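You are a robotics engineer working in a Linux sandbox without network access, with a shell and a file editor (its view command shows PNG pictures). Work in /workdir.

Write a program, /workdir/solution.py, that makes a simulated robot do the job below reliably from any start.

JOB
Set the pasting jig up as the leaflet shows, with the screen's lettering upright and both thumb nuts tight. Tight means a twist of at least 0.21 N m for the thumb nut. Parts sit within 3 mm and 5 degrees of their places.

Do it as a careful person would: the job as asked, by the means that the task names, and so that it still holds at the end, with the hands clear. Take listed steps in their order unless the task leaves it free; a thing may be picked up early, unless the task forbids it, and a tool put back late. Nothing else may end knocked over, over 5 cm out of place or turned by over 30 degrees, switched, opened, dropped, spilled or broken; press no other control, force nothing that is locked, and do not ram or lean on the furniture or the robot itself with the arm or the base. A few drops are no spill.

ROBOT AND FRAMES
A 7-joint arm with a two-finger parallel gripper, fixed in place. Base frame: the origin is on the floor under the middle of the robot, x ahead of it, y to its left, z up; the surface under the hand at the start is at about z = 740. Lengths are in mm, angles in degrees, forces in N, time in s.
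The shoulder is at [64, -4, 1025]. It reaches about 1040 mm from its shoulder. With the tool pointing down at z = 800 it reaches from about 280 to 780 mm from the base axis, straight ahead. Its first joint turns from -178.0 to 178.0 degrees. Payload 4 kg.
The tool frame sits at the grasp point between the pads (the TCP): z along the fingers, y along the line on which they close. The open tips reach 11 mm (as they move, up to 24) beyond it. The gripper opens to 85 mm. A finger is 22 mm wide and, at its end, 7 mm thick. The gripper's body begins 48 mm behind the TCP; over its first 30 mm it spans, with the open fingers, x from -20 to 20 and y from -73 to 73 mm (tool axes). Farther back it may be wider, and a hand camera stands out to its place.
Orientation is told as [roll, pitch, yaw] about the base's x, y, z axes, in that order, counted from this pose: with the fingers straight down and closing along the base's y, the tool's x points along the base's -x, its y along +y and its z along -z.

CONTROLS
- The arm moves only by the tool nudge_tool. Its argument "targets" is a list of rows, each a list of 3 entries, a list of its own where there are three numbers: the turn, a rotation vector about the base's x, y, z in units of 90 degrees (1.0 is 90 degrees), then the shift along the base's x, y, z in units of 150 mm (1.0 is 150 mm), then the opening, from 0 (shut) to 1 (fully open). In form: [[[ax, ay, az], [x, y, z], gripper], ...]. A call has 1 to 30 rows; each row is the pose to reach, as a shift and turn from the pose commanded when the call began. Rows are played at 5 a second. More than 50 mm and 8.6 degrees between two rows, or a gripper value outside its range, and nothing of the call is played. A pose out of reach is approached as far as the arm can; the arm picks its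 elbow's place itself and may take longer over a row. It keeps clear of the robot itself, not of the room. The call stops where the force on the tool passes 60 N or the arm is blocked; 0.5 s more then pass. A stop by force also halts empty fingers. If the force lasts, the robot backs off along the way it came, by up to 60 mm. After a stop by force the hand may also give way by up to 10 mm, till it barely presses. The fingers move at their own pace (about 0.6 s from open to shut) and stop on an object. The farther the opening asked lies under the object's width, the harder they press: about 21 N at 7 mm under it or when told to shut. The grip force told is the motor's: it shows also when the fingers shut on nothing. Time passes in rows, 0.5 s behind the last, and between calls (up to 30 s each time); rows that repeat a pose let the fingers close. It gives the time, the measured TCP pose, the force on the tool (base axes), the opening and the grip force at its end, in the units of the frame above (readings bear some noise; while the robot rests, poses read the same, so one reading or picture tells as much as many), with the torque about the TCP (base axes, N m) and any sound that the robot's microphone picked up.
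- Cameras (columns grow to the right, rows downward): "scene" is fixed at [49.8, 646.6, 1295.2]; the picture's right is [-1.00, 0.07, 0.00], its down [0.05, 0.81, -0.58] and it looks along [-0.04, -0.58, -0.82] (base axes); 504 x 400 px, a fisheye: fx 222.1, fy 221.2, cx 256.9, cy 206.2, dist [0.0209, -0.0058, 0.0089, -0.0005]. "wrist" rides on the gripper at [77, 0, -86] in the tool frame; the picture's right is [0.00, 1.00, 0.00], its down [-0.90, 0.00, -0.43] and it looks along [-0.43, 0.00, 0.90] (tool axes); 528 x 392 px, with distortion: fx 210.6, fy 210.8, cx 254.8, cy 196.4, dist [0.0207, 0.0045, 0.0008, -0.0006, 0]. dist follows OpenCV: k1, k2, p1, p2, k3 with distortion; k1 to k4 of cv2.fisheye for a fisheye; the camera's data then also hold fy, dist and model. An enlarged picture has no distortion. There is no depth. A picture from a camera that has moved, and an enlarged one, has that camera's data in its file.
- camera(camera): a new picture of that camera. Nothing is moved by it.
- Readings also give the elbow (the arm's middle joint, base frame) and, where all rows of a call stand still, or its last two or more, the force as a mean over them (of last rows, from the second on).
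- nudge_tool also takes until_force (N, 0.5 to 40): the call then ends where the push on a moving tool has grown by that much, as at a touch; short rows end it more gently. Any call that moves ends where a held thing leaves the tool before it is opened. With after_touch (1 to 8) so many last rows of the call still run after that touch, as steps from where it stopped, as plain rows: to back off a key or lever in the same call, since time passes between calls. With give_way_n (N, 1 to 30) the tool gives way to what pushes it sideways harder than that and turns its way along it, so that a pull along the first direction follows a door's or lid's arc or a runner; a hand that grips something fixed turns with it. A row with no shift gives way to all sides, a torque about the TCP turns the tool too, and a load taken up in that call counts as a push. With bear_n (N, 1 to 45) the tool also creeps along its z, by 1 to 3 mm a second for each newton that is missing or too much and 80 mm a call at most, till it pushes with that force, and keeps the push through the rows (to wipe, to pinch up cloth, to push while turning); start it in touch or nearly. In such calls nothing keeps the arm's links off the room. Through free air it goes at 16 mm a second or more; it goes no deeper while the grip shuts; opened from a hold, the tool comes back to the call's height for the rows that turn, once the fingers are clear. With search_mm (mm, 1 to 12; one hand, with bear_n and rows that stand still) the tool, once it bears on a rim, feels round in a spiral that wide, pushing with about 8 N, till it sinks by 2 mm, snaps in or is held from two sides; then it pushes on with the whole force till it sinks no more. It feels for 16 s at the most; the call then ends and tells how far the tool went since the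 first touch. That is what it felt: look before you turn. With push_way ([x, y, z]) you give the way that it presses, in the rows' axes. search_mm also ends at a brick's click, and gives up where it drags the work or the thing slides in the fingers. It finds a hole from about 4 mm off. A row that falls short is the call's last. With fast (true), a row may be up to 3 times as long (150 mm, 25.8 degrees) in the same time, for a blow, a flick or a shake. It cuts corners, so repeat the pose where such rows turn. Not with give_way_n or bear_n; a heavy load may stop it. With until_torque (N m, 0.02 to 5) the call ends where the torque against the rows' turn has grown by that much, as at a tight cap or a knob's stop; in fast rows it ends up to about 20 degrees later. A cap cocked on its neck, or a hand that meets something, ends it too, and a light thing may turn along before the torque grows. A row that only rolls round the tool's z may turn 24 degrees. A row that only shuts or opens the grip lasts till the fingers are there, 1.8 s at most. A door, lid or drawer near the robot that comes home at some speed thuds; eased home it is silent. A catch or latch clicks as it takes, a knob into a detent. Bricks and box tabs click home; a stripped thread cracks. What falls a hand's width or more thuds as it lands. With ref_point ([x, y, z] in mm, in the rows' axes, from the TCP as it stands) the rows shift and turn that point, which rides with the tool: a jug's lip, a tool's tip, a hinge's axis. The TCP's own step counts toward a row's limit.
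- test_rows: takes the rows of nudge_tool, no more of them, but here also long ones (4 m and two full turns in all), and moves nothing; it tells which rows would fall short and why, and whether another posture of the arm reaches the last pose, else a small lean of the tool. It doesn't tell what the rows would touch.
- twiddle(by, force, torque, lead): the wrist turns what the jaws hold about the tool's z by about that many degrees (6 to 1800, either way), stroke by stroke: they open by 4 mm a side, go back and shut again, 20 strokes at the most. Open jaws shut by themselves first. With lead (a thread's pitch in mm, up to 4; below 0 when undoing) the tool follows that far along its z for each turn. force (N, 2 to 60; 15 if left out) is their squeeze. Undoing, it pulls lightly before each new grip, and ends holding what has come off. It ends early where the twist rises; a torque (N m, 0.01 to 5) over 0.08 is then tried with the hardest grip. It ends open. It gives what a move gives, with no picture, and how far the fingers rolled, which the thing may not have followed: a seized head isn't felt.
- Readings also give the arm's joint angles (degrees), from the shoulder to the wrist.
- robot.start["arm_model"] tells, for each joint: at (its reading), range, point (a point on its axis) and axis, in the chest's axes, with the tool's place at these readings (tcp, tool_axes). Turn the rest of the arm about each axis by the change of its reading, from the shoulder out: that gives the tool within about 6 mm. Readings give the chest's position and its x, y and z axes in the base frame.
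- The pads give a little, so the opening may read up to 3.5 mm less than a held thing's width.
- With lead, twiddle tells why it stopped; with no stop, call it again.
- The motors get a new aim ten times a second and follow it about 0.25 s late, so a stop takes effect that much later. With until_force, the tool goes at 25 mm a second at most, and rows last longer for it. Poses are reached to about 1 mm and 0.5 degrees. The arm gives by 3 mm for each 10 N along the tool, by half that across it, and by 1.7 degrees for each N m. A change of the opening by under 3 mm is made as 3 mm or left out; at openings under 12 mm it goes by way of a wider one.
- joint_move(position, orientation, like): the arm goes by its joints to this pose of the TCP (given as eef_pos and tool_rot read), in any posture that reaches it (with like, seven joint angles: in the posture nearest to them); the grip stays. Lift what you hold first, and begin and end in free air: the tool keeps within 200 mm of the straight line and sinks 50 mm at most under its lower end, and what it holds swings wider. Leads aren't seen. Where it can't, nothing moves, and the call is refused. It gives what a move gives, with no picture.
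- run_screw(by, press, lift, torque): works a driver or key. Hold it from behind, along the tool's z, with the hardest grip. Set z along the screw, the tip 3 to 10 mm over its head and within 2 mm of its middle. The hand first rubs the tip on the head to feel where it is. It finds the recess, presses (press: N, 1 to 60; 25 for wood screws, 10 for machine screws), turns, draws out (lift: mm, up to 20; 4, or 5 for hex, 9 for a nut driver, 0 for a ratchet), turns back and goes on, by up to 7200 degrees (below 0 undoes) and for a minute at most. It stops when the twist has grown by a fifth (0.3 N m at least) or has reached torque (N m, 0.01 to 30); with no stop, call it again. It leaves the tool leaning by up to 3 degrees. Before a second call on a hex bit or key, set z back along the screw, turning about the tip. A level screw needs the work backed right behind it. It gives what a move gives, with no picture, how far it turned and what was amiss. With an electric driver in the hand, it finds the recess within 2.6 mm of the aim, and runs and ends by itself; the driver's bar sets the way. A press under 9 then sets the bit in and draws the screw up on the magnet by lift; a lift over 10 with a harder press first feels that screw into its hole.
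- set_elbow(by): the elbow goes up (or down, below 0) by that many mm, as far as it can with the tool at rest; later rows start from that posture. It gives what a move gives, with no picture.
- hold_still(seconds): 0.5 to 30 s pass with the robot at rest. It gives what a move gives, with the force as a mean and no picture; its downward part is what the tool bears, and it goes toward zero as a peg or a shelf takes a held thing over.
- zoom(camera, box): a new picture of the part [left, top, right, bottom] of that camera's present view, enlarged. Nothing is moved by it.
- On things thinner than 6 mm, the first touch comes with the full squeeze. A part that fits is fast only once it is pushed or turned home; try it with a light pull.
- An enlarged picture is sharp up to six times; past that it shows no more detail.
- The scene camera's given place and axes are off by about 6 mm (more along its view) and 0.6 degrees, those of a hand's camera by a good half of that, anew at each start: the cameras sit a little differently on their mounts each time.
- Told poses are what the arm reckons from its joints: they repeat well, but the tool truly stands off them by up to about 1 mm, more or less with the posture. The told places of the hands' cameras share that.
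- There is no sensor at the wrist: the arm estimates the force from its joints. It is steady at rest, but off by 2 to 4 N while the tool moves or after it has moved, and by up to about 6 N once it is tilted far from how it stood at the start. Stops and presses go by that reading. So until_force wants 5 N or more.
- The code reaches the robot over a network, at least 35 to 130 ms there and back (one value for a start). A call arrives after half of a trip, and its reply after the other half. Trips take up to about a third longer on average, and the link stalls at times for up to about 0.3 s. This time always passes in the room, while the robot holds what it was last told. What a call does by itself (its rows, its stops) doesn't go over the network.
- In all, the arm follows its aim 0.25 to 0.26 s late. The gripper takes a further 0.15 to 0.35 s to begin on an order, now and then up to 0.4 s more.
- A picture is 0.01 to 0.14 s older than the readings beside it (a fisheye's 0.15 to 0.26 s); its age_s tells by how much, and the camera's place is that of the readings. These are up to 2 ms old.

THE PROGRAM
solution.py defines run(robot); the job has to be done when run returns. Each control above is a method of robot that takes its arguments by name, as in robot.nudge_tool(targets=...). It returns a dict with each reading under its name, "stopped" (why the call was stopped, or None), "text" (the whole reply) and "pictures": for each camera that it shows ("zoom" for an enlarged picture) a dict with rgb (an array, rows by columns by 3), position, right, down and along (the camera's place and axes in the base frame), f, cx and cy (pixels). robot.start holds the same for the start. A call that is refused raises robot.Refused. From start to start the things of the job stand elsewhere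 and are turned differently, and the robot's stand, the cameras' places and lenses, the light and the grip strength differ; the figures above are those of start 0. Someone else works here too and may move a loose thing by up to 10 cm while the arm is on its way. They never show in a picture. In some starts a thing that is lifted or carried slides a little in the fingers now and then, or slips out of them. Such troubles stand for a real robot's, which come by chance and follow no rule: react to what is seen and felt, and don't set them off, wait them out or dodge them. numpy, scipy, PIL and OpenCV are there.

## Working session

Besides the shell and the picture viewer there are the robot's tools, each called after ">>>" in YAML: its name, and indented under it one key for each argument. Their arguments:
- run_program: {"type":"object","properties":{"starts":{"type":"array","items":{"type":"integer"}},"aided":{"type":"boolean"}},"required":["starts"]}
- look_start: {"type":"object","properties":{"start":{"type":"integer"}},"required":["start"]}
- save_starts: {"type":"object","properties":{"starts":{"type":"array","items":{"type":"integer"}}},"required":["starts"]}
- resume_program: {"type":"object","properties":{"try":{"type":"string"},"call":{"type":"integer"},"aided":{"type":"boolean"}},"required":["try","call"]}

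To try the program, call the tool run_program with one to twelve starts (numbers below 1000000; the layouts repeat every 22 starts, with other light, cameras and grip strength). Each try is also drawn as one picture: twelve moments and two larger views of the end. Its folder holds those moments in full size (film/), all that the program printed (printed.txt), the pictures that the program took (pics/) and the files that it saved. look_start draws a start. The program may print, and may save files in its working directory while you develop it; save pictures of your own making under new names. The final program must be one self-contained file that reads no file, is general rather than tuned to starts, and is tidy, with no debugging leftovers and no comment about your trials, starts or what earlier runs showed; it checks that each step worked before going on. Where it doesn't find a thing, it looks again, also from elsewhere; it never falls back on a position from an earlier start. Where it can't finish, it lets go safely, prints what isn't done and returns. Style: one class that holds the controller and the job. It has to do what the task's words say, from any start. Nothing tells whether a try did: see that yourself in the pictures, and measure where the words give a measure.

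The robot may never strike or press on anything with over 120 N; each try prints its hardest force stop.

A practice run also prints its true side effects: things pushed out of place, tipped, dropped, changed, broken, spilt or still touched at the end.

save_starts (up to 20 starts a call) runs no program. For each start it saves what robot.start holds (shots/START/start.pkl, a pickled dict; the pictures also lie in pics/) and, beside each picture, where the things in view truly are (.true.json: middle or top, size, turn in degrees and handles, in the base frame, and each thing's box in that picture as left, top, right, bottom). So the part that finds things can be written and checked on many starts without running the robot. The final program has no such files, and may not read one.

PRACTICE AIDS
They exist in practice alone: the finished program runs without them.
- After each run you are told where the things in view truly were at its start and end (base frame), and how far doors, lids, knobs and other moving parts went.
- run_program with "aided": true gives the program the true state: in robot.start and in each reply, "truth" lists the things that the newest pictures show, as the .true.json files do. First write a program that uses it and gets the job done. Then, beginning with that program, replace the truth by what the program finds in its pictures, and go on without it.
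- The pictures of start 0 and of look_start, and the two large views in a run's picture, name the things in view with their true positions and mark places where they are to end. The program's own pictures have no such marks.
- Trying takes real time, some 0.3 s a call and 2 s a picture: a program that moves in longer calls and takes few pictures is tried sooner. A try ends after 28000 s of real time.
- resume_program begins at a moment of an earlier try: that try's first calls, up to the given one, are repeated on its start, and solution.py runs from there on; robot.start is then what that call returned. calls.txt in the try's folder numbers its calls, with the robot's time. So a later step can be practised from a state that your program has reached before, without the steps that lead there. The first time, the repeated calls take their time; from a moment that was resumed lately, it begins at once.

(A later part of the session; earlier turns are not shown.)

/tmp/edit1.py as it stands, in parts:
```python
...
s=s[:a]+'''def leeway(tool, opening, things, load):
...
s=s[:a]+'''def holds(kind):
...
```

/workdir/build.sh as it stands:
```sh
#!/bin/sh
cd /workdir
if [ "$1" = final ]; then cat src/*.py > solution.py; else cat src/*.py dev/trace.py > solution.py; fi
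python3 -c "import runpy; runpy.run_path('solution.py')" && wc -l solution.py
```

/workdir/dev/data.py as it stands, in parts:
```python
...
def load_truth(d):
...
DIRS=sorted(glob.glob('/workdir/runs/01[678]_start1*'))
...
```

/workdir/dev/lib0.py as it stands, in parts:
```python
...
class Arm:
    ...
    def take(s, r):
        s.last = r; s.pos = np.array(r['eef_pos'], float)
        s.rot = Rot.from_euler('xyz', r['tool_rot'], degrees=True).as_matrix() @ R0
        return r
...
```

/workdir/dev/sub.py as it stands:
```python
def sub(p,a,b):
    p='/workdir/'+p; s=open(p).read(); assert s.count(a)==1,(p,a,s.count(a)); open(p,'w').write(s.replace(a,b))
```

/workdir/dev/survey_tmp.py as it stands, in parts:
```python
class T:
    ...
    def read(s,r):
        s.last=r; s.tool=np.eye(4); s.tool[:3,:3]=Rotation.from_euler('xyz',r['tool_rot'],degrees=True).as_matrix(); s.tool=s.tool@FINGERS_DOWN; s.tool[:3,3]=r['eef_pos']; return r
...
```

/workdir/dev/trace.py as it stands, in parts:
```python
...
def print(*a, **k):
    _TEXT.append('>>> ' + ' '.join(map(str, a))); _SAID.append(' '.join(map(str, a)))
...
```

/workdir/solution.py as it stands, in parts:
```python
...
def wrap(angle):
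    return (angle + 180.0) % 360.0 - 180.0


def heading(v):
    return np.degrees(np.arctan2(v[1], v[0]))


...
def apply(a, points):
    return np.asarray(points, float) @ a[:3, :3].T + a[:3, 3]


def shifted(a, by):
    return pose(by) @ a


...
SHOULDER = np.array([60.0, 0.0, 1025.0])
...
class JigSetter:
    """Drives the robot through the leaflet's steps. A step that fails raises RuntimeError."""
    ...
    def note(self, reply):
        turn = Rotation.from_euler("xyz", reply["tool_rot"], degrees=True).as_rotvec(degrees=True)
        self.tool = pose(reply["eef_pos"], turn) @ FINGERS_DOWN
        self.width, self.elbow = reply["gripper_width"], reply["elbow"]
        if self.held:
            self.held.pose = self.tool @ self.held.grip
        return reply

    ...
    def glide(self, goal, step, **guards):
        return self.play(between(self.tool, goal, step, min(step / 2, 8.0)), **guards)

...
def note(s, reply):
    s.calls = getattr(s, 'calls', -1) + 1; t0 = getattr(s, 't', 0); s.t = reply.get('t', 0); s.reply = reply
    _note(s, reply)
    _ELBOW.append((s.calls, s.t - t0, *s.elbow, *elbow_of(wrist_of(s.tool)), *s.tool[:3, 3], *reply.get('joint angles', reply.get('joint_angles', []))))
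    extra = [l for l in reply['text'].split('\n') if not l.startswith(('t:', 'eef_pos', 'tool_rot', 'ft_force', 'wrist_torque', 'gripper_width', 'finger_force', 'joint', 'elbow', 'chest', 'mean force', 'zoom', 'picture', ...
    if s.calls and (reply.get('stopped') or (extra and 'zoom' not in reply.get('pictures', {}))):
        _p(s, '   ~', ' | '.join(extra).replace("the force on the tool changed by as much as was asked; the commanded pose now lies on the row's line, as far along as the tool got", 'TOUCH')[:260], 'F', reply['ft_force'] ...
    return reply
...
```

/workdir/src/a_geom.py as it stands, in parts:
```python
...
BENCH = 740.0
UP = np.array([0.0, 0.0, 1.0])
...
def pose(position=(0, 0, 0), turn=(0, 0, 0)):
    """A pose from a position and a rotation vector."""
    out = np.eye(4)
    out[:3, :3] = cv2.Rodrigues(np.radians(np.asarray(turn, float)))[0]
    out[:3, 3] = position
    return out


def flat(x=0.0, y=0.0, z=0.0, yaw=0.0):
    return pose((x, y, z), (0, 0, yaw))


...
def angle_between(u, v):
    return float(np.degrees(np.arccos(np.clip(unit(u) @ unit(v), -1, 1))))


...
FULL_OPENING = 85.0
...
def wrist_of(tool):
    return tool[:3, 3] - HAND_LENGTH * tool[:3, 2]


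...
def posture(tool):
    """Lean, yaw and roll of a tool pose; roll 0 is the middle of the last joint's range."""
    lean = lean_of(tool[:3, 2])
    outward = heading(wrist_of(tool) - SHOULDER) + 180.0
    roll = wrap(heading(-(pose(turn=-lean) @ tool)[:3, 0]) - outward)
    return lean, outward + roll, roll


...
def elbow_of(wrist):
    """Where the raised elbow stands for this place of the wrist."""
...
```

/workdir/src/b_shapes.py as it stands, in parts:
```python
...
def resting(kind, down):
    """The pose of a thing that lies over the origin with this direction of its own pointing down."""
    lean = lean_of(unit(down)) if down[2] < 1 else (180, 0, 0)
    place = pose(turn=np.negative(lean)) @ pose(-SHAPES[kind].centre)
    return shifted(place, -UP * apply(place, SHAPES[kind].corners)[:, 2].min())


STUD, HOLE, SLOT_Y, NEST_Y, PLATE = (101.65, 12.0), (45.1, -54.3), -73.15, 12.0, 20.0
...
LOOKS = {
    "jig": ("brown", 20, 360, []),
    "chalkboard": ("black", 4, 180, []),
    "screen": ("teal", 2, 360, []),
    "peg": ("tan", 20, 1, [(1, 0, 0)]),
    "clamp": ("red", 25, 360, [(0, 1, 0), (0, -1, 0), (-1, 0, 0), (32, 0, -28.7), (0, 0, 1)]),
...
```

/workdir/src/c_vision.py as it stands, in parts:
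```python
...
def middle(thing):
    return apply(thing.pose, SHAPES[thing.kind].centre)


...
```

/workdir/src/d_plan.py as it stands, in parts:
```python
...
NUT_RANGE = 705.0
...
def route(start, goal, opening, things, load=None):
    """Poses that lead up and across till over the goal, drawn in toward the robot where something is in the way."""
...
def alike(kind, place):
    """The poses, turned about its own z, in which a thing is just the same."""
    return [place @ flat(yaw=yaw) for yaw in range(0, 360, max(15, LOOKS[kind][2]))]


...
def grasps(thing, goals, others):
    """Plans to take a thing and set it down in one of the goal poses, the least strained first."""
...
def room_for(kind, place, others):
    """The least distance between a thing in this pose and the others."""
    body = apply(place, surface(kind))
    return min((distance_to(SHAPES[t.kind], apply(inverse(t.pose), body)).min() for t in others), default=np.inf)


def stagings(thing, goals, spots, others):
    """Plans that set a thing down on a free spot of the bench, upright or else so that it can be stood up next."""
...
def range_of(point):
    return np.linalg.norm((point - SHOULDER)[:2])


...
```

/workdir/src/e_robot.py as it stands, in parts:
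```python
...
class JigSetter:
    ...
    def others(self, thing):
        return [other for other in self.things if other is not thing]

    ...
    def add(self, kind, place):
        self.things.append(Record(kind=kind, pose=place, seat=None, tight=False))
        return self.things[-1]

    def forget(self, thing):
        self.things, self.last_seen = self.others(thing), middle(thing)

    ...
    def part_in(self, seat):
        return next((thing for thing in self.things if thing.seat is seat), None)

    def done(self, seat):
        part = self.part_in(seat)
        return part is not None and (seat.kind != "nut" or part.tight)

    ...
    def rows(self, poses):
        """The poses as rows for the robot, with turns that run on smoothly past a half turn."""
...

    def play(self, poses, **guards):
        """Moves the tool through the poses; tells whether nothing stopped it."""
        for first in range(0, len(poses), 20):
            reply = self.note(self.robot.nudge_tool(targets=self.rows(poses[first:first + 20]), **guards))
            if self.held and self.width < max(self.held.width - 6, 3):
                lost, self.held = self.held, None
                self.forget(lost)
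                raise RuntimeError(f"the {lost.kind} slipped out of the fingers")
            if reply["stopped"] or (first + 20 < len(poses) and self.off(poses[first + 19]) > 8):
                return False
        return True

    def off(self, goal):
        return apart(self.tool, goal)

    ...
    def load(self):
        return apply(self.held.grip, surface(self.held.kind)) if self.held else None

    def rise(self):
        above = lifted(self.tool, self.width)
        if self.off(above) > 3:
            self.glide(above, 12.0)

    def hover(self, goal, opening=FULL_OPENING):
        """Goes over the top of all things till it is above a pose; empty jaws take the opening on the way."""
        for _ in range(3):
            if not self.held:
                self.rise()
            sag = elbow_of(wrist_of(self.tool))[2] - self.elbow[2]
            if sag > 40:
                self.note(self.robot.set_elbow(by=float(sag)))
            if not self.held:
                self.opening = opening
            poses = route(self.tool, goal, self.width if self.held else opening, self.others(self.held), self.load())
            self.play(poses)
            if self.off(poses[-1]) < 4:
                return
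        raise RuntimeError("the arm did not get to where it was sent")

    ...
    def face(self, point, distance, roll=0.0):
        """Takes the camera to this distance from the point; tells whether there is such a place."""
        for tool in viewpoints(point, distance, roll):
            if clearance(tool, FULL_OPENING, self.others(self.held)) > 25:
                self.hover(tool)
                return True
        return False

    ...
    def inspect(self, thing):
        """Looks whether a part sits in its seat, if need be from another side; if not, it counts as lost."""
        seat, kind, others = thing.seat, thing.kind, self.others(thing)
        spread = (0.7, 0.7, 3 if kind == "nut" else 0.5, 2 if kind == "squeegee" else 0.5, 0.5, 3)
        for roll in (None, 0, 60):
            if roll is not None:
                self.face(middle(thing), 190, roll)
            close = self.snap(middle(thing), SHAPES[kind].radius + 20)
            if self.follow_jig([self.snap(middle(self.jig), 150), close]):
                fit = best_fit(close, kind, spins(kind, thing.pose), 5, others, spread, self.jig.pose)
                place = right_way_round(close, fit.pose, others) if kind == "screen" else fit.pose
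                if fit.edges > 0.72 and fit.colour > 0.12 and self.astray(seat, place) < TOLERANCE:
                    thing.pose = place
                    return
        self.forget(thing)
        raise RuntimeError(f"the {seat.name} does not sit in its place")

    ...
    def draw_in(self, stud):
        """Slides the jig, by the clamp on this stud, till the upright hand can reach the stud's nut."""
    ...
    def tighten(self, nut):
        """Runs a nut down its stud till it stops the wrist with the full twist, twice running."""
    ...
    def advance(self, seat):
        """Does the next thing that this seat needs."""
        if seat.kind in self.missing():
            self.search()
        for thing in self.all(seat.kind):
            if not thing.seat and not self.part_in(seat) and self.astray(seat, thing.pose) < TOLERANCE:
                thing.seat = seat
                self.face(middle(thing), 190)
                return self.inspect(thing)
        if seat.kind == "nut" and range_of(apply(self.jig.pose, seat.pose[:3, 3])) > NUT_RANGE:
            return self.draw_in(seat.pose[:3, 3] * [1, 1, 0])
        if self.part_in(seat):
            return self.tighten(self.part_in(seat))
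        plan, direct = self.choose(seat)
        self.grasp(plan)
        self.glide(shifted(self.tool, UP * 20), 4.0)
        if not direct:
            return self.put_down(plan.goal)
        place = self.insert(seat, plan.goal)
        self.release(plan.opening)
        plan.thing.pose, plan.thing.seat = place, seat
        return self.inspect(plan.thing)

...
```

View /workdir/view/t.png

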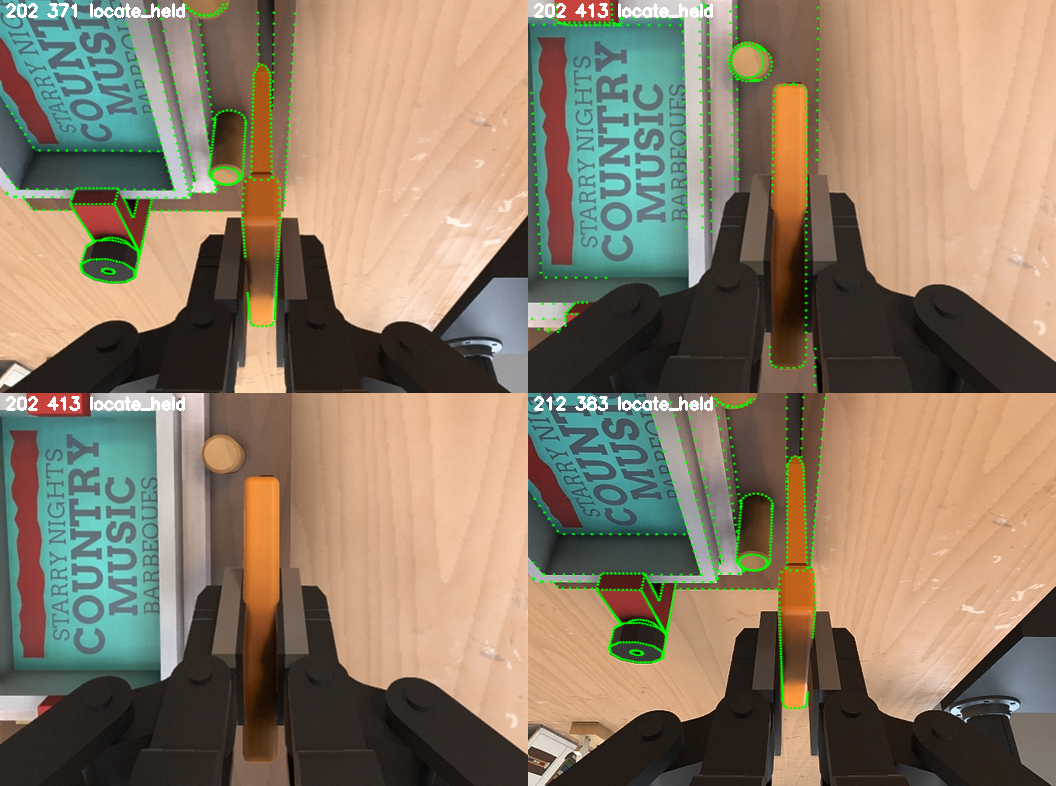

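```bash
cd /workdir && export OMP_NUM_THREADS=1 && cat > dev/t24.py <<'E'
exec(open('/workdir/dev/data.py').read())
SEATS=[("chalkboard",flat(0,12,20)),("peg",flat(*HOLE,6)),("peg",flat(-HOLE[0],HOLE[1],6)),("screen",flat(0,12,24)),("clamp",flat(*STUD,20,180)),("clamp",flat(-STUD[0],12,20)),("nut",flat(*STUD,62)),("nut",flat(-STUD[0],12,62)),("squeegee",flat(0,SLOT_Y,6))]
want=sys.argv[1]; rng=np.random.default_rng(int(sys.argv[2])); N=int(sys.argv[3]); res=[]
for it in range(N):
    d=DIRS[rng.integers(len(DIRS))]
    th=[Record(kind=k,pose=T,done=False) for k,T in load_truth(d)]; J=[t.pose for t in th if t.kind=='jig'][0]
    spots=[middle(t)[:2] for t in th if t.kind not in('jig','leaflet','holder')]
    idx=rng.choice([i for i,s in enumerate(SEATS) if s[0]==want])
    for kind,seat in SEATS[:idx]:
        t=[t for t in th if t.kind==kind and not t.done][0]; t.done=True; t.pose=J@seat
    t=[t for t in th if t.kind==want and not t.done][0]; others=[o for o in th if o is not t]; goal=J@SEATS[idx][1]
    sides=[-UP]*(want!='squeegee')+list(LOOKS[want][3]); start=t.pose[:2,3]
    while True:
        side=sides[rng.integers(len(sides))]; u=rng.uniform(); xy=start*(1-u)+goal[:2,3]*u+rng.normal(0,35,2)
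        t.pose=flat(*xy,BENCH,rng.uniform(0,360))@resting(want,side)
        if room_for(want,t.pose,others)>1: break
    goals=alike(want,goal); t0=time.time(); msg=''
    for hop in range(4):
        p=next(grasps(t,goals,others),None); direct=p is not None
        if not direct: p=next(stagings(t,goals,spots,others),None)
        if p is None: msg+=' NONE'; break
        msg+=' %s(c%d w%d t%d/%d)'%('direct' if direct else 'staged',p.cost,p.width,angle_between(p.take[:3,2],-UP),angle_between(p.put[:3,2],-UP))
        if direct: break
        t.pose=p.goal
    res.append(direct)
    print(int(d[-3:])%22,side,xy.round(),'range %d'%range_of([*xy,0]),'%.0fs'%(time.time()-t0),msg,flush=True)
print(np.mean(res))
E
(timeout 500 python3 dev/t24.py squeegee 0 30 > /tmp/a.txt 2>&1 &  timeout 500 python3 dev/t24.py clamp 0 40 > /tmp/b.txt 2>&1; wait); cat /tmp/a.txt /tmp/b.txt
```

```text
8 (0, 44, -1.9) [394. 486.] range 589 53s  NONE
4 (0, 44, -1.9) [485. 385.] range 573 15s  staged(c56 w70 t2/2) direct(c120 w70 t17/70)
6 (0, 44, -1.9) [380. 429.] range 535 0s  direct(c119 w70 t17/70)
18 (0, 44, -1.9) [ 466. -580.] range 707 16s  staged(c65 w70 t7/7) direct(c122 w70 t17/70)
15 (0, 44, -1.9) [555. 601.] range 778 46s  NONE
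12 (0, 44, -1.9) [ 438. -615.] range 722 14s  staged(c64 w70 t12/12) direct(c131 w70 t12/75)
1 (0, 44, -1.9) [ 793. -113.] range 741 14s  staged(c68 w70 t12/12) direct(c120 w70 t17/70)
17 (0, 44, -1.9) [420. 384.] range 526 2s  direct(c127 w70 t17/70)
1 (0, 44, -1.9) [536.  60.] range 479 59s  NONE
6 (0, 44, -1.9) [580. 600.] range 794 50s  NONE
4 (0, 44, -1.9) [652. 390.] range 708 2s  direct(c125 w70 t32/54)
13 (0, 44, -1.9) [495. 540.] range 693 100s  NONE
1 (0, 44, -1.9) [760. -61.] range 702 70s  NONE
12 (0, 44, -1.9) [ 500. -584.] range 731 18s  staged(c61 w70 t2/2) direct(c119 w70 t32/54)
7 (0, 44, -1.9) [559. 524.] range 723 2s  direct(c133 w70 t42/45)
10 (0, 44, -1.9) [334. 418.] range 499 18s  staged(c66 w70 t2/2) direct(c120 w70 t12/75)
8 (-1, 0, 0) [ 67. 658.] range 658 0s  staged(c88 w22 t14/75) direct(c7 w22 t0/0)
17 (-1, 0, 0) [221. 526.] range 550 0s  staged(c73 w22 t14/75) direct(c11 w22 t0/0)
4 (0, -1, 0) [127. 438.] range 443 1s  direct(c109 w52 t34/54)
8 (32, 0, -28.7) [146. 669.] range 674 3s  staged(c25 w22 t28/19) direct(c8 w22 t9/9)
5 (32, 0, -28.7) [156. 714.] range 720 0s  direct(c57 w22 t58/9)
13 (0, 0, 1) [167. 691.] range 699 50s  staged(c90 w24 t59/30) direct(c114 w52 t34/54)
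10 [-0. -0. -1.] [215. 540.] range 561 0s  direct(c5 w22 t0/0)
1 (0, 0, 1) [576. 335.] range 615 14s  staged(c90 w24 t59/30) direct(c121 w52 t30/59)
10 (0, 1, 0) [ 52. 682.] range 681 1s  staged(c92 w52 t45/45) direct(c19 w22 t4/4)
9 (32, 0, -28.7) [230. 395.] range 430 0s  direct(c45 w22 t43/4)
5 [-0. -0. -1.] [210. 491.] range 513 0s  direct(c14 w22 t0/0)
18 [-0. -0. -1.] [ 506. -248.] range 509 0s  direct(c17 w22 t0/0)
5 (-1, 0, 0) [148. 464.] range 471 0s  direct(c76 w22 t75/14)
1 [-0. -0. -1.] [513. 373.] range 586 0s  direct(c10 w22 t0/0)
2 (0, 1, 0) [687. 400.] range 743 12s  staged(c40 w42 t14/14) direct(c108 w52 t24/65)
10 (0, 0, 1) [ 78. 562.] range 562 9s  staged(c94 w24 t24/65) direct(c101 w52 t19/70)
11 (0, 0, 1) [453. 623.] range 736 11s  staged(c123 w24 t19/70) direct(c117 w52 t14/75)
12 (0, 1, 0) [ 466. -184.] range 445 2s  staged(c119 w52 t39/50) direct(c0 w22 t0/0)
4 (32, 0, -28.7) [207. 295.] range 329 0s  direct(c31 w22 t8/40)
10 (-1, 0, 0) [ 20. 645.] range 646 1s  direct(c83 w22 t30/59)
11 (32, 0, -28.7) [233. 533.] range 560 0s  direct(c30 w22 t48/0)
5 (32, 0, -28.7) [195. 562.] range 577 0s  direct(c50 w22 t1/50)
21 (0, 1, 0) [358. 516.] range 595 11s  staged(c27 w24 t0/0) staged(c112 w52 t14/75) direct(c1 w22 t0/0)
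10 (0, 1, 0) [172. 671.] range 680 1s  staged(c92 w52 t44/45) direct(c19 w22 t4/4)
5 [-0. -0. -1.] [181. 554.] range 567 0s  direct(c8 w22 t0/0)
11 (0, -1, 0) [373. 637.] range 709 26s  staged(c32 w24 t4/4) staged(c103 w52 t19/70) direct(c0 w22 t0/0)
9 (0, 1, 0) [246. 396.] range 437 1s  direct(c102 w52 t19/70)
2 (32, 0, -28.7) [680. 364.] range 718 0s  direct(c32 w22 t43/4)
10 (0, -1, 0) [ 45. 747.] range 746 1s  direct(c114 w52 t34/54)
10 [-0. -0. -1.] [ 95. 565.] range 565 0s  direct(c9 w22 t0/0)
1 (0, -1, 0) [512. 261.] range 522 1s  staged(c110 w52 t19/70) direct(c10 w22 t0/0)
1 (32, 0, -28.7) [567. 316.] range 597 0s  direct(c27 w22 t18/30)
5 (-1, 0, 0) [141. 678.] range 682 19s  staged(c92 w42 t49/40) staged(c92 w52 t39/50) direct(c18 w22 t14/14)
7 (0, -1, 0) [337. 415.] range 498 1s  direct(c103 w52 t20/70)
18 (-1, 0, 0) [ 486. -207.] range 473 17s  staged(c105 w42 t25/65) direct(c108 w52 t30/59)
11 (0, 0, 1) [228. 369.] range 405 11s  staged(c94 w24 t49/40) staged(c103 w52 t19/70) direct(c1 w22 t0/0)
10 (-1, 0, 0) [200. 579.] range 595 0s  staged(c76 w22 t14/75) direct(c9 w22 t0/0)
9 (-1, 0, 0) [209. 384.] range 412 11s  staged(c100 w42 t49/40) direct(c101 w52 t19/70)
1 [-0. -0. -1.] [645. 298.] range 656 0s  direct(c8 w22 t0/0)
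3 (0, -1, 0) [455.  28.] range 395 1s  direct(c102 w52 t19/70)
1.0
```

```bash
cd /workdir && grep -l "" runs/02[1-6]*/trace.txt | wc -l; grep -H "slipped" runs/*/trace.txt runs/*/printed.txt | sort | uniq -c | head -20; echo; grep -h ">>>" runs/02[1345]*/trace.txt | sort | uniq -c | sort -rn | head -30
```

```text
30
      1 runs/023_start202/printed.txt:the clamp slipped out of the fingers; the arm did not get to where it was sent; the arm did not get to where it was sent; the arm did not get to where it was sent; the arm did not get to where it was sent; the arm did not get to where it was sent; the arm did not get to where it was sent; the arm did not get to where it was sent; the arm did not get to where it was sent; the arm did not get to where it was sent; not done: the left toe clamp; not done: the right thumb nut; not done: the left thumb nut; not done: the squeegee
      1 runs/023_start202/trace.txt:>>> the clamp slipped out of the fingers
      1 runs/023_start208/printed.txt:the clamp is not where it was; the nut slipped out of the fingers; the nut is not where it was; the nut is not where it was; no nut is to be seen; the nut is not where it was; the nut is not where it was; the nut is not where it was; the nut is not where it was; no nut is to be seen; the nut is not where it was; the nut is not where it was; the nut is not where it was; not done: the left thumb nut; not done: the squeegee
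      1 runs/023_start208/trace.txt:>>> the nut slipped out of the fingers
      1 runs/026_start211/trace.txt:>>> the squeegee slipped out of the fingers

      9 >>> the nut is not where it was
      9 >>> the arm did not get to where it was sent
      8 >>> the squeegee does not sit in its place
      8 >>> the hand cannot take the squeegee where it lies
      4 >>> the squeegee does not go in
      4 >>> not done: the squeegee
      3 >>> the squeegee is not where it was
      3 >>> the pictures of the jig do not agree
      3 >>> not done: the left thumb nut
      2 >>> not done: the right thumb nut
      2 >>> not done: the left toe clamp
      2 >>> no nut is to be seen
      1 >>> the squeegee has to be taken anew
      1 >>> the nut slipped out of the fingers
      1 >>> the fingers did not get round the screen
      1 >>> the clamp slipped out of the fingers
      1 >>> the clamp is not where it was
      1 >>> the chalkboard is not where it was
      1 >>> not done: the screen
      1 >>> not done: the right toe clamp
      1 >>> not done: the right stop peg
      1 >>> not done: the left stop peg
      1 >>> not done: the chalkboard
      1 >>> Traceback (most recent call last):
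```

```bash
cd /workdir && python3 - <<'E'
import pickle,numpy as np
np.set_printoptions(precision=0,suppress=True,linewidth=200)
E=pickle.load(open('runs/026_start204/elbow.pkl','rb'))
for e in E[:75]: print(np.array(e))
E
python3 - <<'E'
import pickle,glob
d=pickle.load(open(sorted(glob.glob('/workdir/shots/*/start.pkl'))[0],'rb'))
print(d.keys()); print(d['arm_model'])
E
```

```text
[   0.    0.   83.  172. 1408.   75.  172. 1409.  102.  476. 1021.   84.   24.   -1.   80.    1.   76.   95.]
[   1.    4.   52.  156. 1415.   73.  154. 1417.  104.  508. 1144.   95.   22.   17.   63.   -7.   88.    5.]
[   3.    4.   97.  174. 1406.  127.  160. 1408.  312.  600. 1150.   80.   25.   22.   66.  -13.   60.    8.]
[   5.    2.  108.  288. 1328.  141.  277. 1331.  241.  615.  964.   82.   44.   18.   58.  -14.   72.    8.]
[   7.    3.  225.  245. 1324.  259.  208. 1332.  502.  462.  964.   57.   44.   25.   59.  -19.   72.   11.]
[   9.    4.  241.  260. 1302.  240.  261. 1302.  440.  555.  971.   56.   49.    3.   46.   -3.   78.   96.]
[  11.    2.  254.  278. 1273.  256.  277. 1273.  452.  560.  876.   56.   54.    4.   53.   -4.   65.   97.]
[  13.    5.  154.  337. 1259.  214.  302. 1275.  373.  608.  877.   75.   56.   33.   54.  -29.   68.  -39.]
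[  14.    2.  129.  351. 1247.  204.  309. 1271.  352.  619.  877.   80.   58.   41.   53.  -36.   72.  -77.]
[  16.    2.  130.  324. 1284.  195.  284. 1305.  352.  604.  971.   79.   51.   42.   48.  -33.   81.  -80.]
[  18.    4.  237.  181. 1361.  262.  132. 1370.  524.  303. 1082.   47.   36.   32.   52.  -19.   96.   11.]
[  20.    3.  114.  173. 1405.  146.  151. 1408.  302.  425. 1083.   75.   25.   24.   69.  -10.   88.    8.]
[  22.    3.   49.  242. 1369.   71.  240. 1370.   85.  553. 1082.   94.   35.   15.   52.   -8.   94.    5.]
[  24.    2.   91.  276. 1341.  119.  269. 1343.  210.  699. 1037.   85.   41.   17.   54.  -14.   62.    8.]
[  26.    2.  143.  228. 1369.  177.  206. 1372.  393.  584. 1037.   71.   35.   21.   66.  -16.   58.    9.]
[  28.    3.  235.  221. 1337.  263.  186. 1343.  587.  484. 1037.   53.   42.   25.   54.  -20.   64.   11.]
[  31.   20.  441.  160. 1103.  410.  214. 1120.  649.  641.  844.   24.   80.  -28.   40.  -50.   42.  100.]
[  32.    2.  443.  164. 1081.  414.  217. 1097.  649.  641.  816.   24.   83.  -28.   38.  -49.   43.  101.]
[  34.    1.  438.  180. 1064.  411.  226. 1078.  650.  660.  808.   26.   85.  -27.   33.  -49.   43.  100.]
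[  35.    2.  429.  203. 1036.  407.  237. 1047.  649.  682.  795.   30.   89.  -26.   25.  -48.   44.   96.]
[  36.    1.  427.  206. 1037.  407.  237. 1047.  650.  682.  798.   30.   89.  -25.   24.  -47.   45.   94.]
[  37.    1.  428.  203. 1036.  407.  237. 1046.  650.  682.  796.   30.   89.  -26.   25.  -48.   45.   96.]
[  38.    1.  428.  204. 1037.  407.  237. 1046.  650.  681.  797.   30.   89.  -25.   24.  -47.   45.   94.]
[  39.    2.  428.  204. 1037.  407.  237. 1047.  650.  682.  797.   30.   89.  -25.   24.  -47.   45.   94.]
[  40.    2.  428.  203. 1053.  406.  237. 1064.  650.  682.  817.   30.   86.  -25.   26.  -47.   45.   93.]
[  41.    4.  476.  -57.  993.  341.  201. 1265.  406.  528.  830.   -6.   95.  -81.  108.  -49.  -22.  143.]
[  45.    2.  473.  -60.  971.  351.  206. 1248.  406.  528.  815.   -7.   98.  -80.  108.  -46.  -21.  144.]
[  49.    4.  451.   42. 1176.  272.  206. 1324.  403.  528.  828.    8.   70.  -70.   98.  -97.  -31.  163.]
[  50.    1.  450.   43. 1176.  272.  206. 1324.  404.  528.  828.    8.   70.  -71.   98.  -98.  -31.  164.]
[  54.    1.  450.   39. 1177.  275.  206. 1322.  403.  528.  825.    7.   70.  -69.  100.  -93.  -28.  159.]
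[  58.    5.  460.   32. 1151.  282.  208. 1315.  406.  527.  818.    6.   73.  -72.   99.  -94.  -31.  163.]
[  59.    2.  457.   49. 1157.  277.  217. 1313.  403.  532.  810.    8.   73.  -71.   98.  -93.  -32.  161.]
[  60.    1.  457.   49. 1155.  279.  218. 1311.  403.  531.  805.    8.   73.  -70.   98.  -92.  -32.  160.]
[  61.    1.  457.   49. 1155.  279.  218. 1311.  403.  531.  806.    8.   73.  -70.   98.  -92.  -32.  160.]
[  62.    1.  457.   51. 1156.  277.  218. 1312.  403.  531.  806.    9.   73.  -70.   98.  -93.  -33.  161.]
[  63.    1.  457.   51. 1156.  278.  218. 1312.  403.  531.  806.    9.   73.  -70.   98.  -93.  -33.  161.]
[  64.    2.  450.   19. 1181.  265.  189. 1340.  402.  504.  841.    4.   69.  -74.  101.  -98.  -34.  164.]
[  67.    1.  450.   18. 1183.  263.  187. 1343.  403.  504.  845.    4.   69.  -74.  101.  -98.  -35.  164.]
[  68.    1.  415.   42. 1248.  263.  187. 1343.  403.  504.  845.    8.   59.  -60.  101. -115.  -21.  174.]
[  69.    3.  362.  175. 1260.  220.  245. 1328.  373.  483.  878.   31.   57.  -58.   71. -133.  -76.  150.]
[  72.    3.  247.  228. 1325.  220.  245. 1328.  373.  483.  878.   52.   45.  -10.   72. -173.  -64.  175.]
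[  73.    3.  434.  187. 1077.  238.  248. 1315.  407.  481.  878.   28.   84. -108.   66.  -88. -109.  175.]
[  74.    1.  434.  185. 1084.  238.  248. 1315.  407.  481.  878.   28.   83. -107.   66.  -90. -108.  175.]
[  75.    1.  434.  185. 1083.  238.  248. 1315.  407.  481.  878.   28.   83. -107.   66.  -90. -108.  175.]
[  76.    1.  434.  185. 1083.  238.  248. 1315.  407.  481.  878.   28.   83. -107.   66.  -90. -108.  175.]
[  77.    1.  434.  185. 1083.  238.  248. 1315.  407.  481.  878.   28.   83. -107.   66.  -90. -108.  175.]
[  79.    1.  434.  185. 1083.  238.  248. 1315.  407.  481.  878.   28.   83. -107.   66.  -90. -108.  175.]
[  80.    4.  405.  226. 1108.  245.  287. 1270.  407.  534.  853.   35.   79.  -93.   54.  -97.  -99.   90.]
[  82.    4.  280.  265. 1267.  245.  286. 1272.  406.  533.  854.   51.   55.  -14.   56. -167.  -70.  116.]
[  83.    5.  372.  275. 1090.  186.  276. 1317.  311.  551.  920.   44.   82. -115.   59.  -84. -115.  175.]
[  84.    1.  373.  268. 1111.  186.  277. 1316.  311.  551.  920.   42.   79. -108.   58.  -90. -111.  175.]
[  85.    1.  374.  267. 1111.  186.  276. 1316.  311.  550.  920.   42.   79. -108.   58.  -90. -111.  175.]
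[  86.    1.  374.  267. 1111.  186.  276. 1316.  311.  550.  920.   42.   79. -108.   58.  -90. -111.  175.]
[  87.    1.  374.  267. 1110.  186.  276. 1316.  311.  550.  919.   42.   79. -108.   58.  -90. -111.  175.]
[  88.    1.  374.  267. 1110.  186.  276. 1316.  311.  550.  919.   42.   79. -108.   58.  -90. -111.  175.]
[  89.    1.  375.  266. 1110.  186.  276. 1317.  311.  549.  919.   42.   79. -108.   59.  -90. -111.  175.]
[  90.    1.  375.  266. 1110.  186.  276. 1317.  311.  549.  919.   42.   79. -108.   59.  -90. -111.  175.]
[  91.    1.  375.  266. 1110.  186.  276. 1317.  311.  549.  919.   42.   79. -108.   59.  -90. -111.  175.]
[  92.    1.  375.  266. 1110.  186.  276. 1317.  311.  549.  919.   42.   79. -108.   59.  -90. -111.  175.]
[  93.    1.  376.  265. 1110.  186.  275. 1317.  311.  548.  919.   42.   79. -108.   59.  -90. -111.  175.]
[  94.    1.  376.  265. 1110.  186.  275. 1317.  311.  548.  919.   42.   79. -108.   59.  -90. -111.  175.]
[  95.    1.  376.  265. 1110.  186.  275. 1317.  311.  548.  919.   42.   79. -108.   59.  -90. -111.  175.]
[  96.    1.  376.  265. 1110.  186.  275. 1317.  311.  548.  919.   42.   79. -108.   59.  -90. -111.  175.]
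[  97.    1.  376.  265. 1109.  188.  276. 1316.  311.  548.  919.   42.   79. -108.   59.  -91. -111.  176.]
[  98.    1.  376.  265. 1109.  188.  276. 1316.  311.  548.  919.   42.   79. -108.   59.  -91. -111.  176.]
[  99.    1.  376.  266. 1105.  188.  276. 1316.  311.  548.  919.   42.   80. -109.   59.  -90. -112.  176.]
[ 100.    1.  376.  266. 1105.  188.  276. 1316.  312.  548.  918.   42.   80. -109.   59.  -90. -112.  176.]
[ 101.    1.  376.  266. 1105.  188.  276. 1316.  312.  548.  918.   42.   80. -109.   59.  -90. -112.  176.]
[ 102.    1.  376.  266. 1105.  188.  276. 1316.  312.  548.  918.   42.   80. -109.   59.  -90. -112.  176.]
[ 103.    1.  377.  265. 1105.  188.  275. 1317.  312.  547.  919.   42.   80. -109.   59.  -90. -112.  176.]
[ 104.    1.  376.  266. 1105.  188.  275. 1317.  311.  547.  919.   42.   80. -109.   59.  -90. -112.  176.]
[ 105.    1.  376.  266. 1105.  188.  275. 1317.  311.  547.  919.   42.   80. -109.   59.  -90. -112.  176.]
[ 106.    1.  376.  266. 1105.  188.  275. 1317.  311.  547.  919.   42.   80. -109.   59.  -90. -112.  176.]
[ 107.    1.  377.  266. 1105.  188.  275. 1317.  311.  547.  919.   42.   80. -109.   59.  -90. -112.  176.]
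[ 108.    1.  377.  266. 1105.  188.  275. 1317.  311.  547.  919.   42.   80. -109.   59.  -90. -112.  176.]
dict_keys(['stopped', 'text', 't', 'eef_pos', 'tool_rot', 'ft_force', 'wrist_torque', 'gripper_width', 'finger_force', 'joint angles', 'elbow', 'chest position', 'chest axes', 'pictures', 'arm_model'])
{'at': [44.64, 22.7, -7.13, 82.94, 2.85, 74.46, 128.02], 'range': [[-175.0, 175.0], [-126.0, 126.0], [-175.0, 175.0], [2.0, 145.0], [-175.0, 175.0], [-117.0, 117.0], [-175.0, 175.0]], 'point': [[60.0, 0.0, -128.4], [63.8, -3.8, 0.0], [126.0, 48.7, 194.1], [178.8, 109.7, 388.5], [297.6, 271.9, 333.2], [360.3, 352.5, 305.0], [360.3, 352.8, 137.5]], 'axis': [[0.0, 0.0, 1.0], [-0.7026, 0.7116, 0.0], [-0.2746, -0.2711, -0.9226], [-0.7787, 0.6256, 0.0479], [-0.5936, -0.7593, 0.2666], [-0.7878, 0.6159, 0.0], [-0.0008, -0.001, 1.0]], 'slides': [False, False, False, False, False, False, False], 'tcp': [360.4, 352.9, -4.5], 'tool_axes': [[-1.0, 0.0001, -0.0008], [0.0, 1.0, 0.001], [0.0008, 0.001, -1.0]]}
```

```bash
cd /workdir && python3 - <<'E'
import pickle,numpy as np,glob
np.set_printoptions(precision=0,suppress=True,linewidth=200)
for f in sorted(glob.glob('runs/02[56]*/elbow.pkl')):
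    E=np.array([e for e in pickle.load(open(f,'rb')) if len(e)==18])
    sag=E[:,7]-E[:,4]; off=np.linalg.norm(E[:,5:8]-E[:,2:5],axis=1)
    print(f[5:17],len(E),'sag>40:',(sag>40).sum(),'max %.0f'%sag.max(),'off %.0f'%off.max(),'min elbow z %.0f'%E[:,4].min(),'j min',E[:,11:].min(0),'max',E[:,11:].max(0))
E
grep -n "" runs/026_start204/calls.txt | sed -n 66,74p | cut -c1-200
```

```text
025_start199 251 sag>40: 0 max 33 off 122 min elbow z 1159 j min [ -24.   11.  -39.   34.  -28.   19. -142.] max [ 43.  72.  34. 128.  35.  88.  90.]
025_start200 250 sag>40: 0 max 35 off 137 min elbow z 1145 j min [ -26.   16.  -55.   22.  -28.   38. -142.] max [ 37.  74.  32. 102.  32.  94. 150.]
025_start202 283 sag>40: 0 max 26 off 119 min elbow z 1107 j min [  28.   17.  -24.   20.  -38.  -27. -147.] max [ 94.  79.  39. 126.  46.  94. 119.]
025_start204 388 sag>40: 12 max 121 off 276 min elbow z 983 j min [   4.   22. -101.    1. -154.  -57. -146.] max [108.  96.  67. 133.  54.  96. 175.]
025_start205 242 sag>40: 0 max 24 off 89 min elbow z 1163 j min [  40.    8.  -20.   29.  -33.   24. -145.] max [ 97.  71.  40. 121.  22.  91. 116.]
025_start207 295 sag>40: 0 max 35 off 138 min elbow z 1152 j min [  19.   12.  -37.   34.  -32.    5. -142.] max [ 95.  73.  40. 120.  20.  89. 132.]
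025_start208 235 sag>40: 0 max 21 off 84 min elbow z 1149 j min [  41.   15.  -20.   24.  -31.   24. -145.] max [ 98.  73.  39. 124.  21.  91. 125.]
025_start209 234 sag>40: 0 max 28 off 103 min elbow z 1167 j min [  38.   13.  -20.   25.  -35.   24. -143.] max [ 94.  70.  43. 124.  17.  93. 120.]
025_start211 29 sag>40: 0 max 16 off 80 min elbow z 1283 j min [ 46.  13. -35.  48. -22.  69. -90.] max [92. 53. 27. 86. 24. 89. 89.]
025_start212 267 sag>40: 0 max 15 off 90 min elbow z 1146 j min [  15.   13.  -26.   27.  -22.   29. -144.] max [ 92.  74.  26. 114.  79.  99. 140.]
025_start213 255 sag>40: 0 max 35 off 145 min elbow z 1162 j min [  35.   16.  -23.   29.  -36.   13. -145.] max [107.  71.  44. 123.  18.  91.  98.]
025_start215 287 sag>40: 0 max 25 off 99 min elbow z 1099 j min [  29.   19.  -27.   24.  -40.  -45. -146.] max [ 98.  80.  41. 128.  46. 107. 119.]
026_start199 260 sag>40: 0 max 15 off 79 min elbow z 1174 j min [ -23.   11.  -28.   32.  -15.   30. -142.] max [ 33.  69.  34. 100.  23.  88.  84.]
026_start202 259 sag>40: 0 max 22 off 85 min elbow z 1181 j min [ 32.  17. -20.  29. -32.  45. -81.] max [ 87.  68.  39.  85.  23. 103. 124.]
026_start204 114 sag>40: 87 max 278 off 404 min elbow z 971 j min [  -7.   22. -115.   24. -173. -115.  -80.] max [ 95.  98.  42. 108.   1.  96. 176.]
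026_start207 76 sag>40: 0 max 36 off 137 min elbow z 1141 j min [ 27.  12. -35.  26. -31.   3. -79.] max [ 96.  74.  41. 100.   9.  89. 132.]
026_start211 257 sag>40: 0 max 17 off 81 min elbow z 1168 j min [ 36.  13. -35.  34. -11.  49. -89.] max [ 91.  70.  14.  86.  46.  89. 100.]
026_start212 260 sag>40: 0 max 14 off 81 min elbow z 1152 j min [ 15.  13. -27.  32. -22.  39. -88.] max [ 77.  73.  18.  92.  42. 102. 140.]
026_start213 263 sag>40: 11 max 63 off 182 min elbow z 1158 j min [  33.   15.  -37.   39.  -35.   31. -104.] max [110.  71.  53.  98.  35.  91.  97.]
026_start215 263 sag>40: 0 max 21 off 90 min elbow z 1193 j min [ 35.  18. -26.  36. -31.  44. -81.] max [ 92.  66.  41.  89.  24.  94. 126.]
66:66 102.0 s zoom
67:67 102.9 s nudge_tool
68:68 104.3 s set_elbow
69:69 107.3 s nudge_tool
70:70 107.3 s zoom
71:71 107.4 s zoom
72:72 109.9 s set_elbow
73:73 113.0 s nudge_tool
74:74 113.8 s set_elbow
```

```bash
cd /workdir && cat src/*.py > solution.py && cat >> solution.py <<'E'

def run(robot):
    np.set_printoptions(precision=0, suppress=True)
    s = JigSetter.__new__(JigSetter); s.robot = robot; s.held = None; s.opening = 85.0
    def show(r, w): print(w, r['t'], r['eef_pos'], r['tool_rot'], r['joint angles'], r['elbow'], r['stopped'], r['text'].split('\n')[0][:200])
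    show(s.note(robot.start), 'start')
    ahead = heading(s.tool[:3, 3] - SHOULDER)
    free = apply(flat(*SHOULDER, ahead), (400, 0, 60))
    s.glide(shifted(s.tool, free - s.tool[:3, 3]), 25.0)
    show(s.note(robot.hold_still(seconds=0.5)), 'free')
    try:
        show(s.note(robot.joint_move(position=free.tolist(), orientation=[0, 0, float(wrap(ahead + 180))], like=[float(ahead), 10, 0, 85, 0, 85, 0])), 'moved')
    except robot.Refused as e:
        print('refused', e)
E
```

```text
(no output)
```

>>> resume_program:
  try: "026_start204"
  call: 77

```text
start 204: the program ran to its end; ended at 138 s after 3 calls; force stops 0; side effects: none; picture: runs/027_start204/film.png
truly, at the start (base frame, mm): pasting jig middle [405.0, 605.0, 777.0], turned 0.0 degrees; small chalkboard middle [290.0, 431.0, 750.0], turned -2.0 degrees; framed screen middle [590.0, 429.0, 754.0], turned 92.0 degrees; toe clamp middle [71.0, 567.0, 761.0], turned -91.0 degrees; stop peg middle [151.0, 593.0, 765.0], turned -46.0 degrees; toe clamp middle [221.0, 561.0, 761.0], turned -44.0 degrees; stop peg middle [234.0, 631.0, 765.0], turned -134.0 degrees; orange squeegee middle [649.0, 685.0, 773.0], turned 0.0 degrees; thumb nut middle [689.0, 564.0, 748.0], turned 16.0 degrees; thumb nut middle [443.0, 419.0, 748.0], turned -162.0 degrees
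truly, at the end (base frame, mm): pasting jig middle [405.0, 605.0, 777.0], turned 0.0 degrees; small chalkboard middle [289.0, 431.0, 750.0], turned -2.0 degrees; framed screen middle [590.0, 429.0, 754.0], turned 92.0 degrees; toe clamp middle [71.0, 567.0, 761.0], turned -91.0 degrees; stop peg middle [151.0, 593.0, 765.0], turned -46.0 degrees; toe clamp middle [221.0, 561.0, 761.0], turned -44.0 degrees; stop peg middle [234.0, 631.0, 765.0], turned -134.0 degrees; orange squeegee middle [407.0, 485.0, 744.0], turned 1.0 degrees; thumb nut middle [689.0, 564.0, 748.0], turned 16.0 degrees; thumb nut middle [443.0, 419.0, 748.0], turned -162.0 degrees
start 117.0 [406.7, 480.8, 877.4] [0.1, 0.0, -89.4] [28.2, 82.8, -106.6, 66.1, -89.8, -108.0, 175.3] [434.1, 185.1, 1083.0] None t: 117.0
free 120.9 [294.3, 324.5, 1084.7] [0.1, 0.0, -89.4] [10.8, 53.7, -111.4, 84.2, -126.6, -110.6, 161.7] [392.0, 49.1, 1279.1] None t: 120.9
moved 137.8 [294.0, 323.9, 1084.4] [0.1, 0.0, -125.8] [52.5, 12.2, -1.9, 85.6, 0.5, 82.2, -0.3] [117.9, 67.0, 1436.1] None t: 137.8
```

```bash
cd /workdir && python3 - <<'E'
exec(open('dev/sub.py').read())
f='src/e_robot.py'
sub(f,'''seat=None, tight=False))''','''seat=None, checked=False, tight=False))''')
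sub(f,'''return part is not None and (seat.kind != "nut" or part.tight)''','''return part is not None and part.checked and (seat.kind != "nut" or part.tight)''')
sub(f,'''    def play(self, poses, **guards):
        """Moves the tool through the poses; tells whether nothing stopped it."""
        for first in range(0, len(poses), 20):
            reply = self.note(self.robot.nudge_tool(targets=self.rows(poses[first:first + 20]), **guards))
''','''    def play(self, poses, batch=20, **guards):
        """Moves the tool through the poses, so many at a time; tells whether nothing stopped it."""
        for first in range(0, len(poses), batch):
            if first and not guards:
                self.raise_elbow()
            reply = self.note(self.robot.nudge_tool(targets=self.rows(poses[first:first + batch]), **guards))
''')
sub(f,'''(first + 20 < len(poses) and self.off(poses[first + 19]) > 8)''','''(first + batch < len(poses) and self.off(poses[first + batch - 1]) > 8)''')
sub(f,'''    def hover(self, goal, opening=FULL_OPENING):
        """Goes over the top of all things till it is above a pose; empty jaws take the opening on the way."""
        for _ in range(3):
            if not self.held:
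                self.rise()
            sag = elbow_of(wrist_of(self.tool))[2] - self.elbow[2]
            if sag > 40:
                self.note(self.robot.set_elbow(by=float(sag)))
            if not self.held:
                self.opening = opening
            poses = route(self.tool, goal, self.width if self.held else opening, self.others(self.held), self.load())
            self.play(poses)
''','''    def raise_elbow(self):
        sag = elbow_of(wrist_of(self.tool))[2] - self.elbow[2]
        if sag > 30:
            self.note(self.robot.set_elbow(by=float(sag)))

    def unwind(self):
        """Goes to free air and there brings the joints back to their usual posture."""
        ahead = float(heading(self.tool[:3, 3] - SHOULDER))
        free = apply(flat(*SHOULDER, ahead), (400, 0, 60))
        self.glide(shifted(self.tool, free - self.tool[:3, 3]), 25.0)
        self.note(self.robot.joint_move(position=free.tolist(), orientation=[0, 0, wrap(ahead + 180)],
                                        like=[ahead, 12, 0, 85, 0, 82, 0]))

    def hover(self, goal, opening=FULL_OPENING):
        """Goes over the top of all things till it is above a pose; empty jaws take the opening on the way."""
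        for prepare in (self.raise_elbow, self.raise_elbow, self.unwind):
            if not self.held:
                self.rise()
                self.opening = opening
            prepare()
            poses = route(self.tool, goal, self.width if self.held else opening, self.others(self.held), self.load())
            slanted = max(angle_between(end[:3, 2], -UP) for end in (self.tool, goal)) > 40
            self.play(poses, 4 if slanted else 20)
''')
sub(f,'''        seat, kind, others = thing.seat, thing.kind, self.others(thing)
''','''        seat, kind, others, thing.checked = thing.seat, thing.kind, self.others(thing), False
''')
sub(f,'''                    thing.pose = place
                    return
        self.forget(thing)''','''                    thing.pose, thing.checked = place, True
                    return
        self.forget(thing)''')
sub(f,'''                thing.seat = seat
                self.face(middle(thing), 190)
                return self.inspect(thing)
        if seat.kind == "nut" and range_of(apply(self.jig.pose, seat.pose[:3, 3])) > NUT_RANGE:
            return self.draw_in(seat.pose[:3, 3] * [1, 1, 0])
        if self.part_in(seat):
            return self.tighten(self.part_in(seat))
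''','''                thing.seat = seat
        part = self.part_in(seat)
        if part and not part.checked:
            self.face(middle(part), 190)
            return self.inspect(part)
        if seat.kind == "nut" and range_of(apply(self.jig.pose, seat.pose[:3, 3])) > NUT_RANGE:
            return self.draw_in(seat.pose[:3, 3] * [1, 1, 0])
        if part:
            return self.tighten(part)
''')
E
./build.sh
```

```text
1747 solution.py
```

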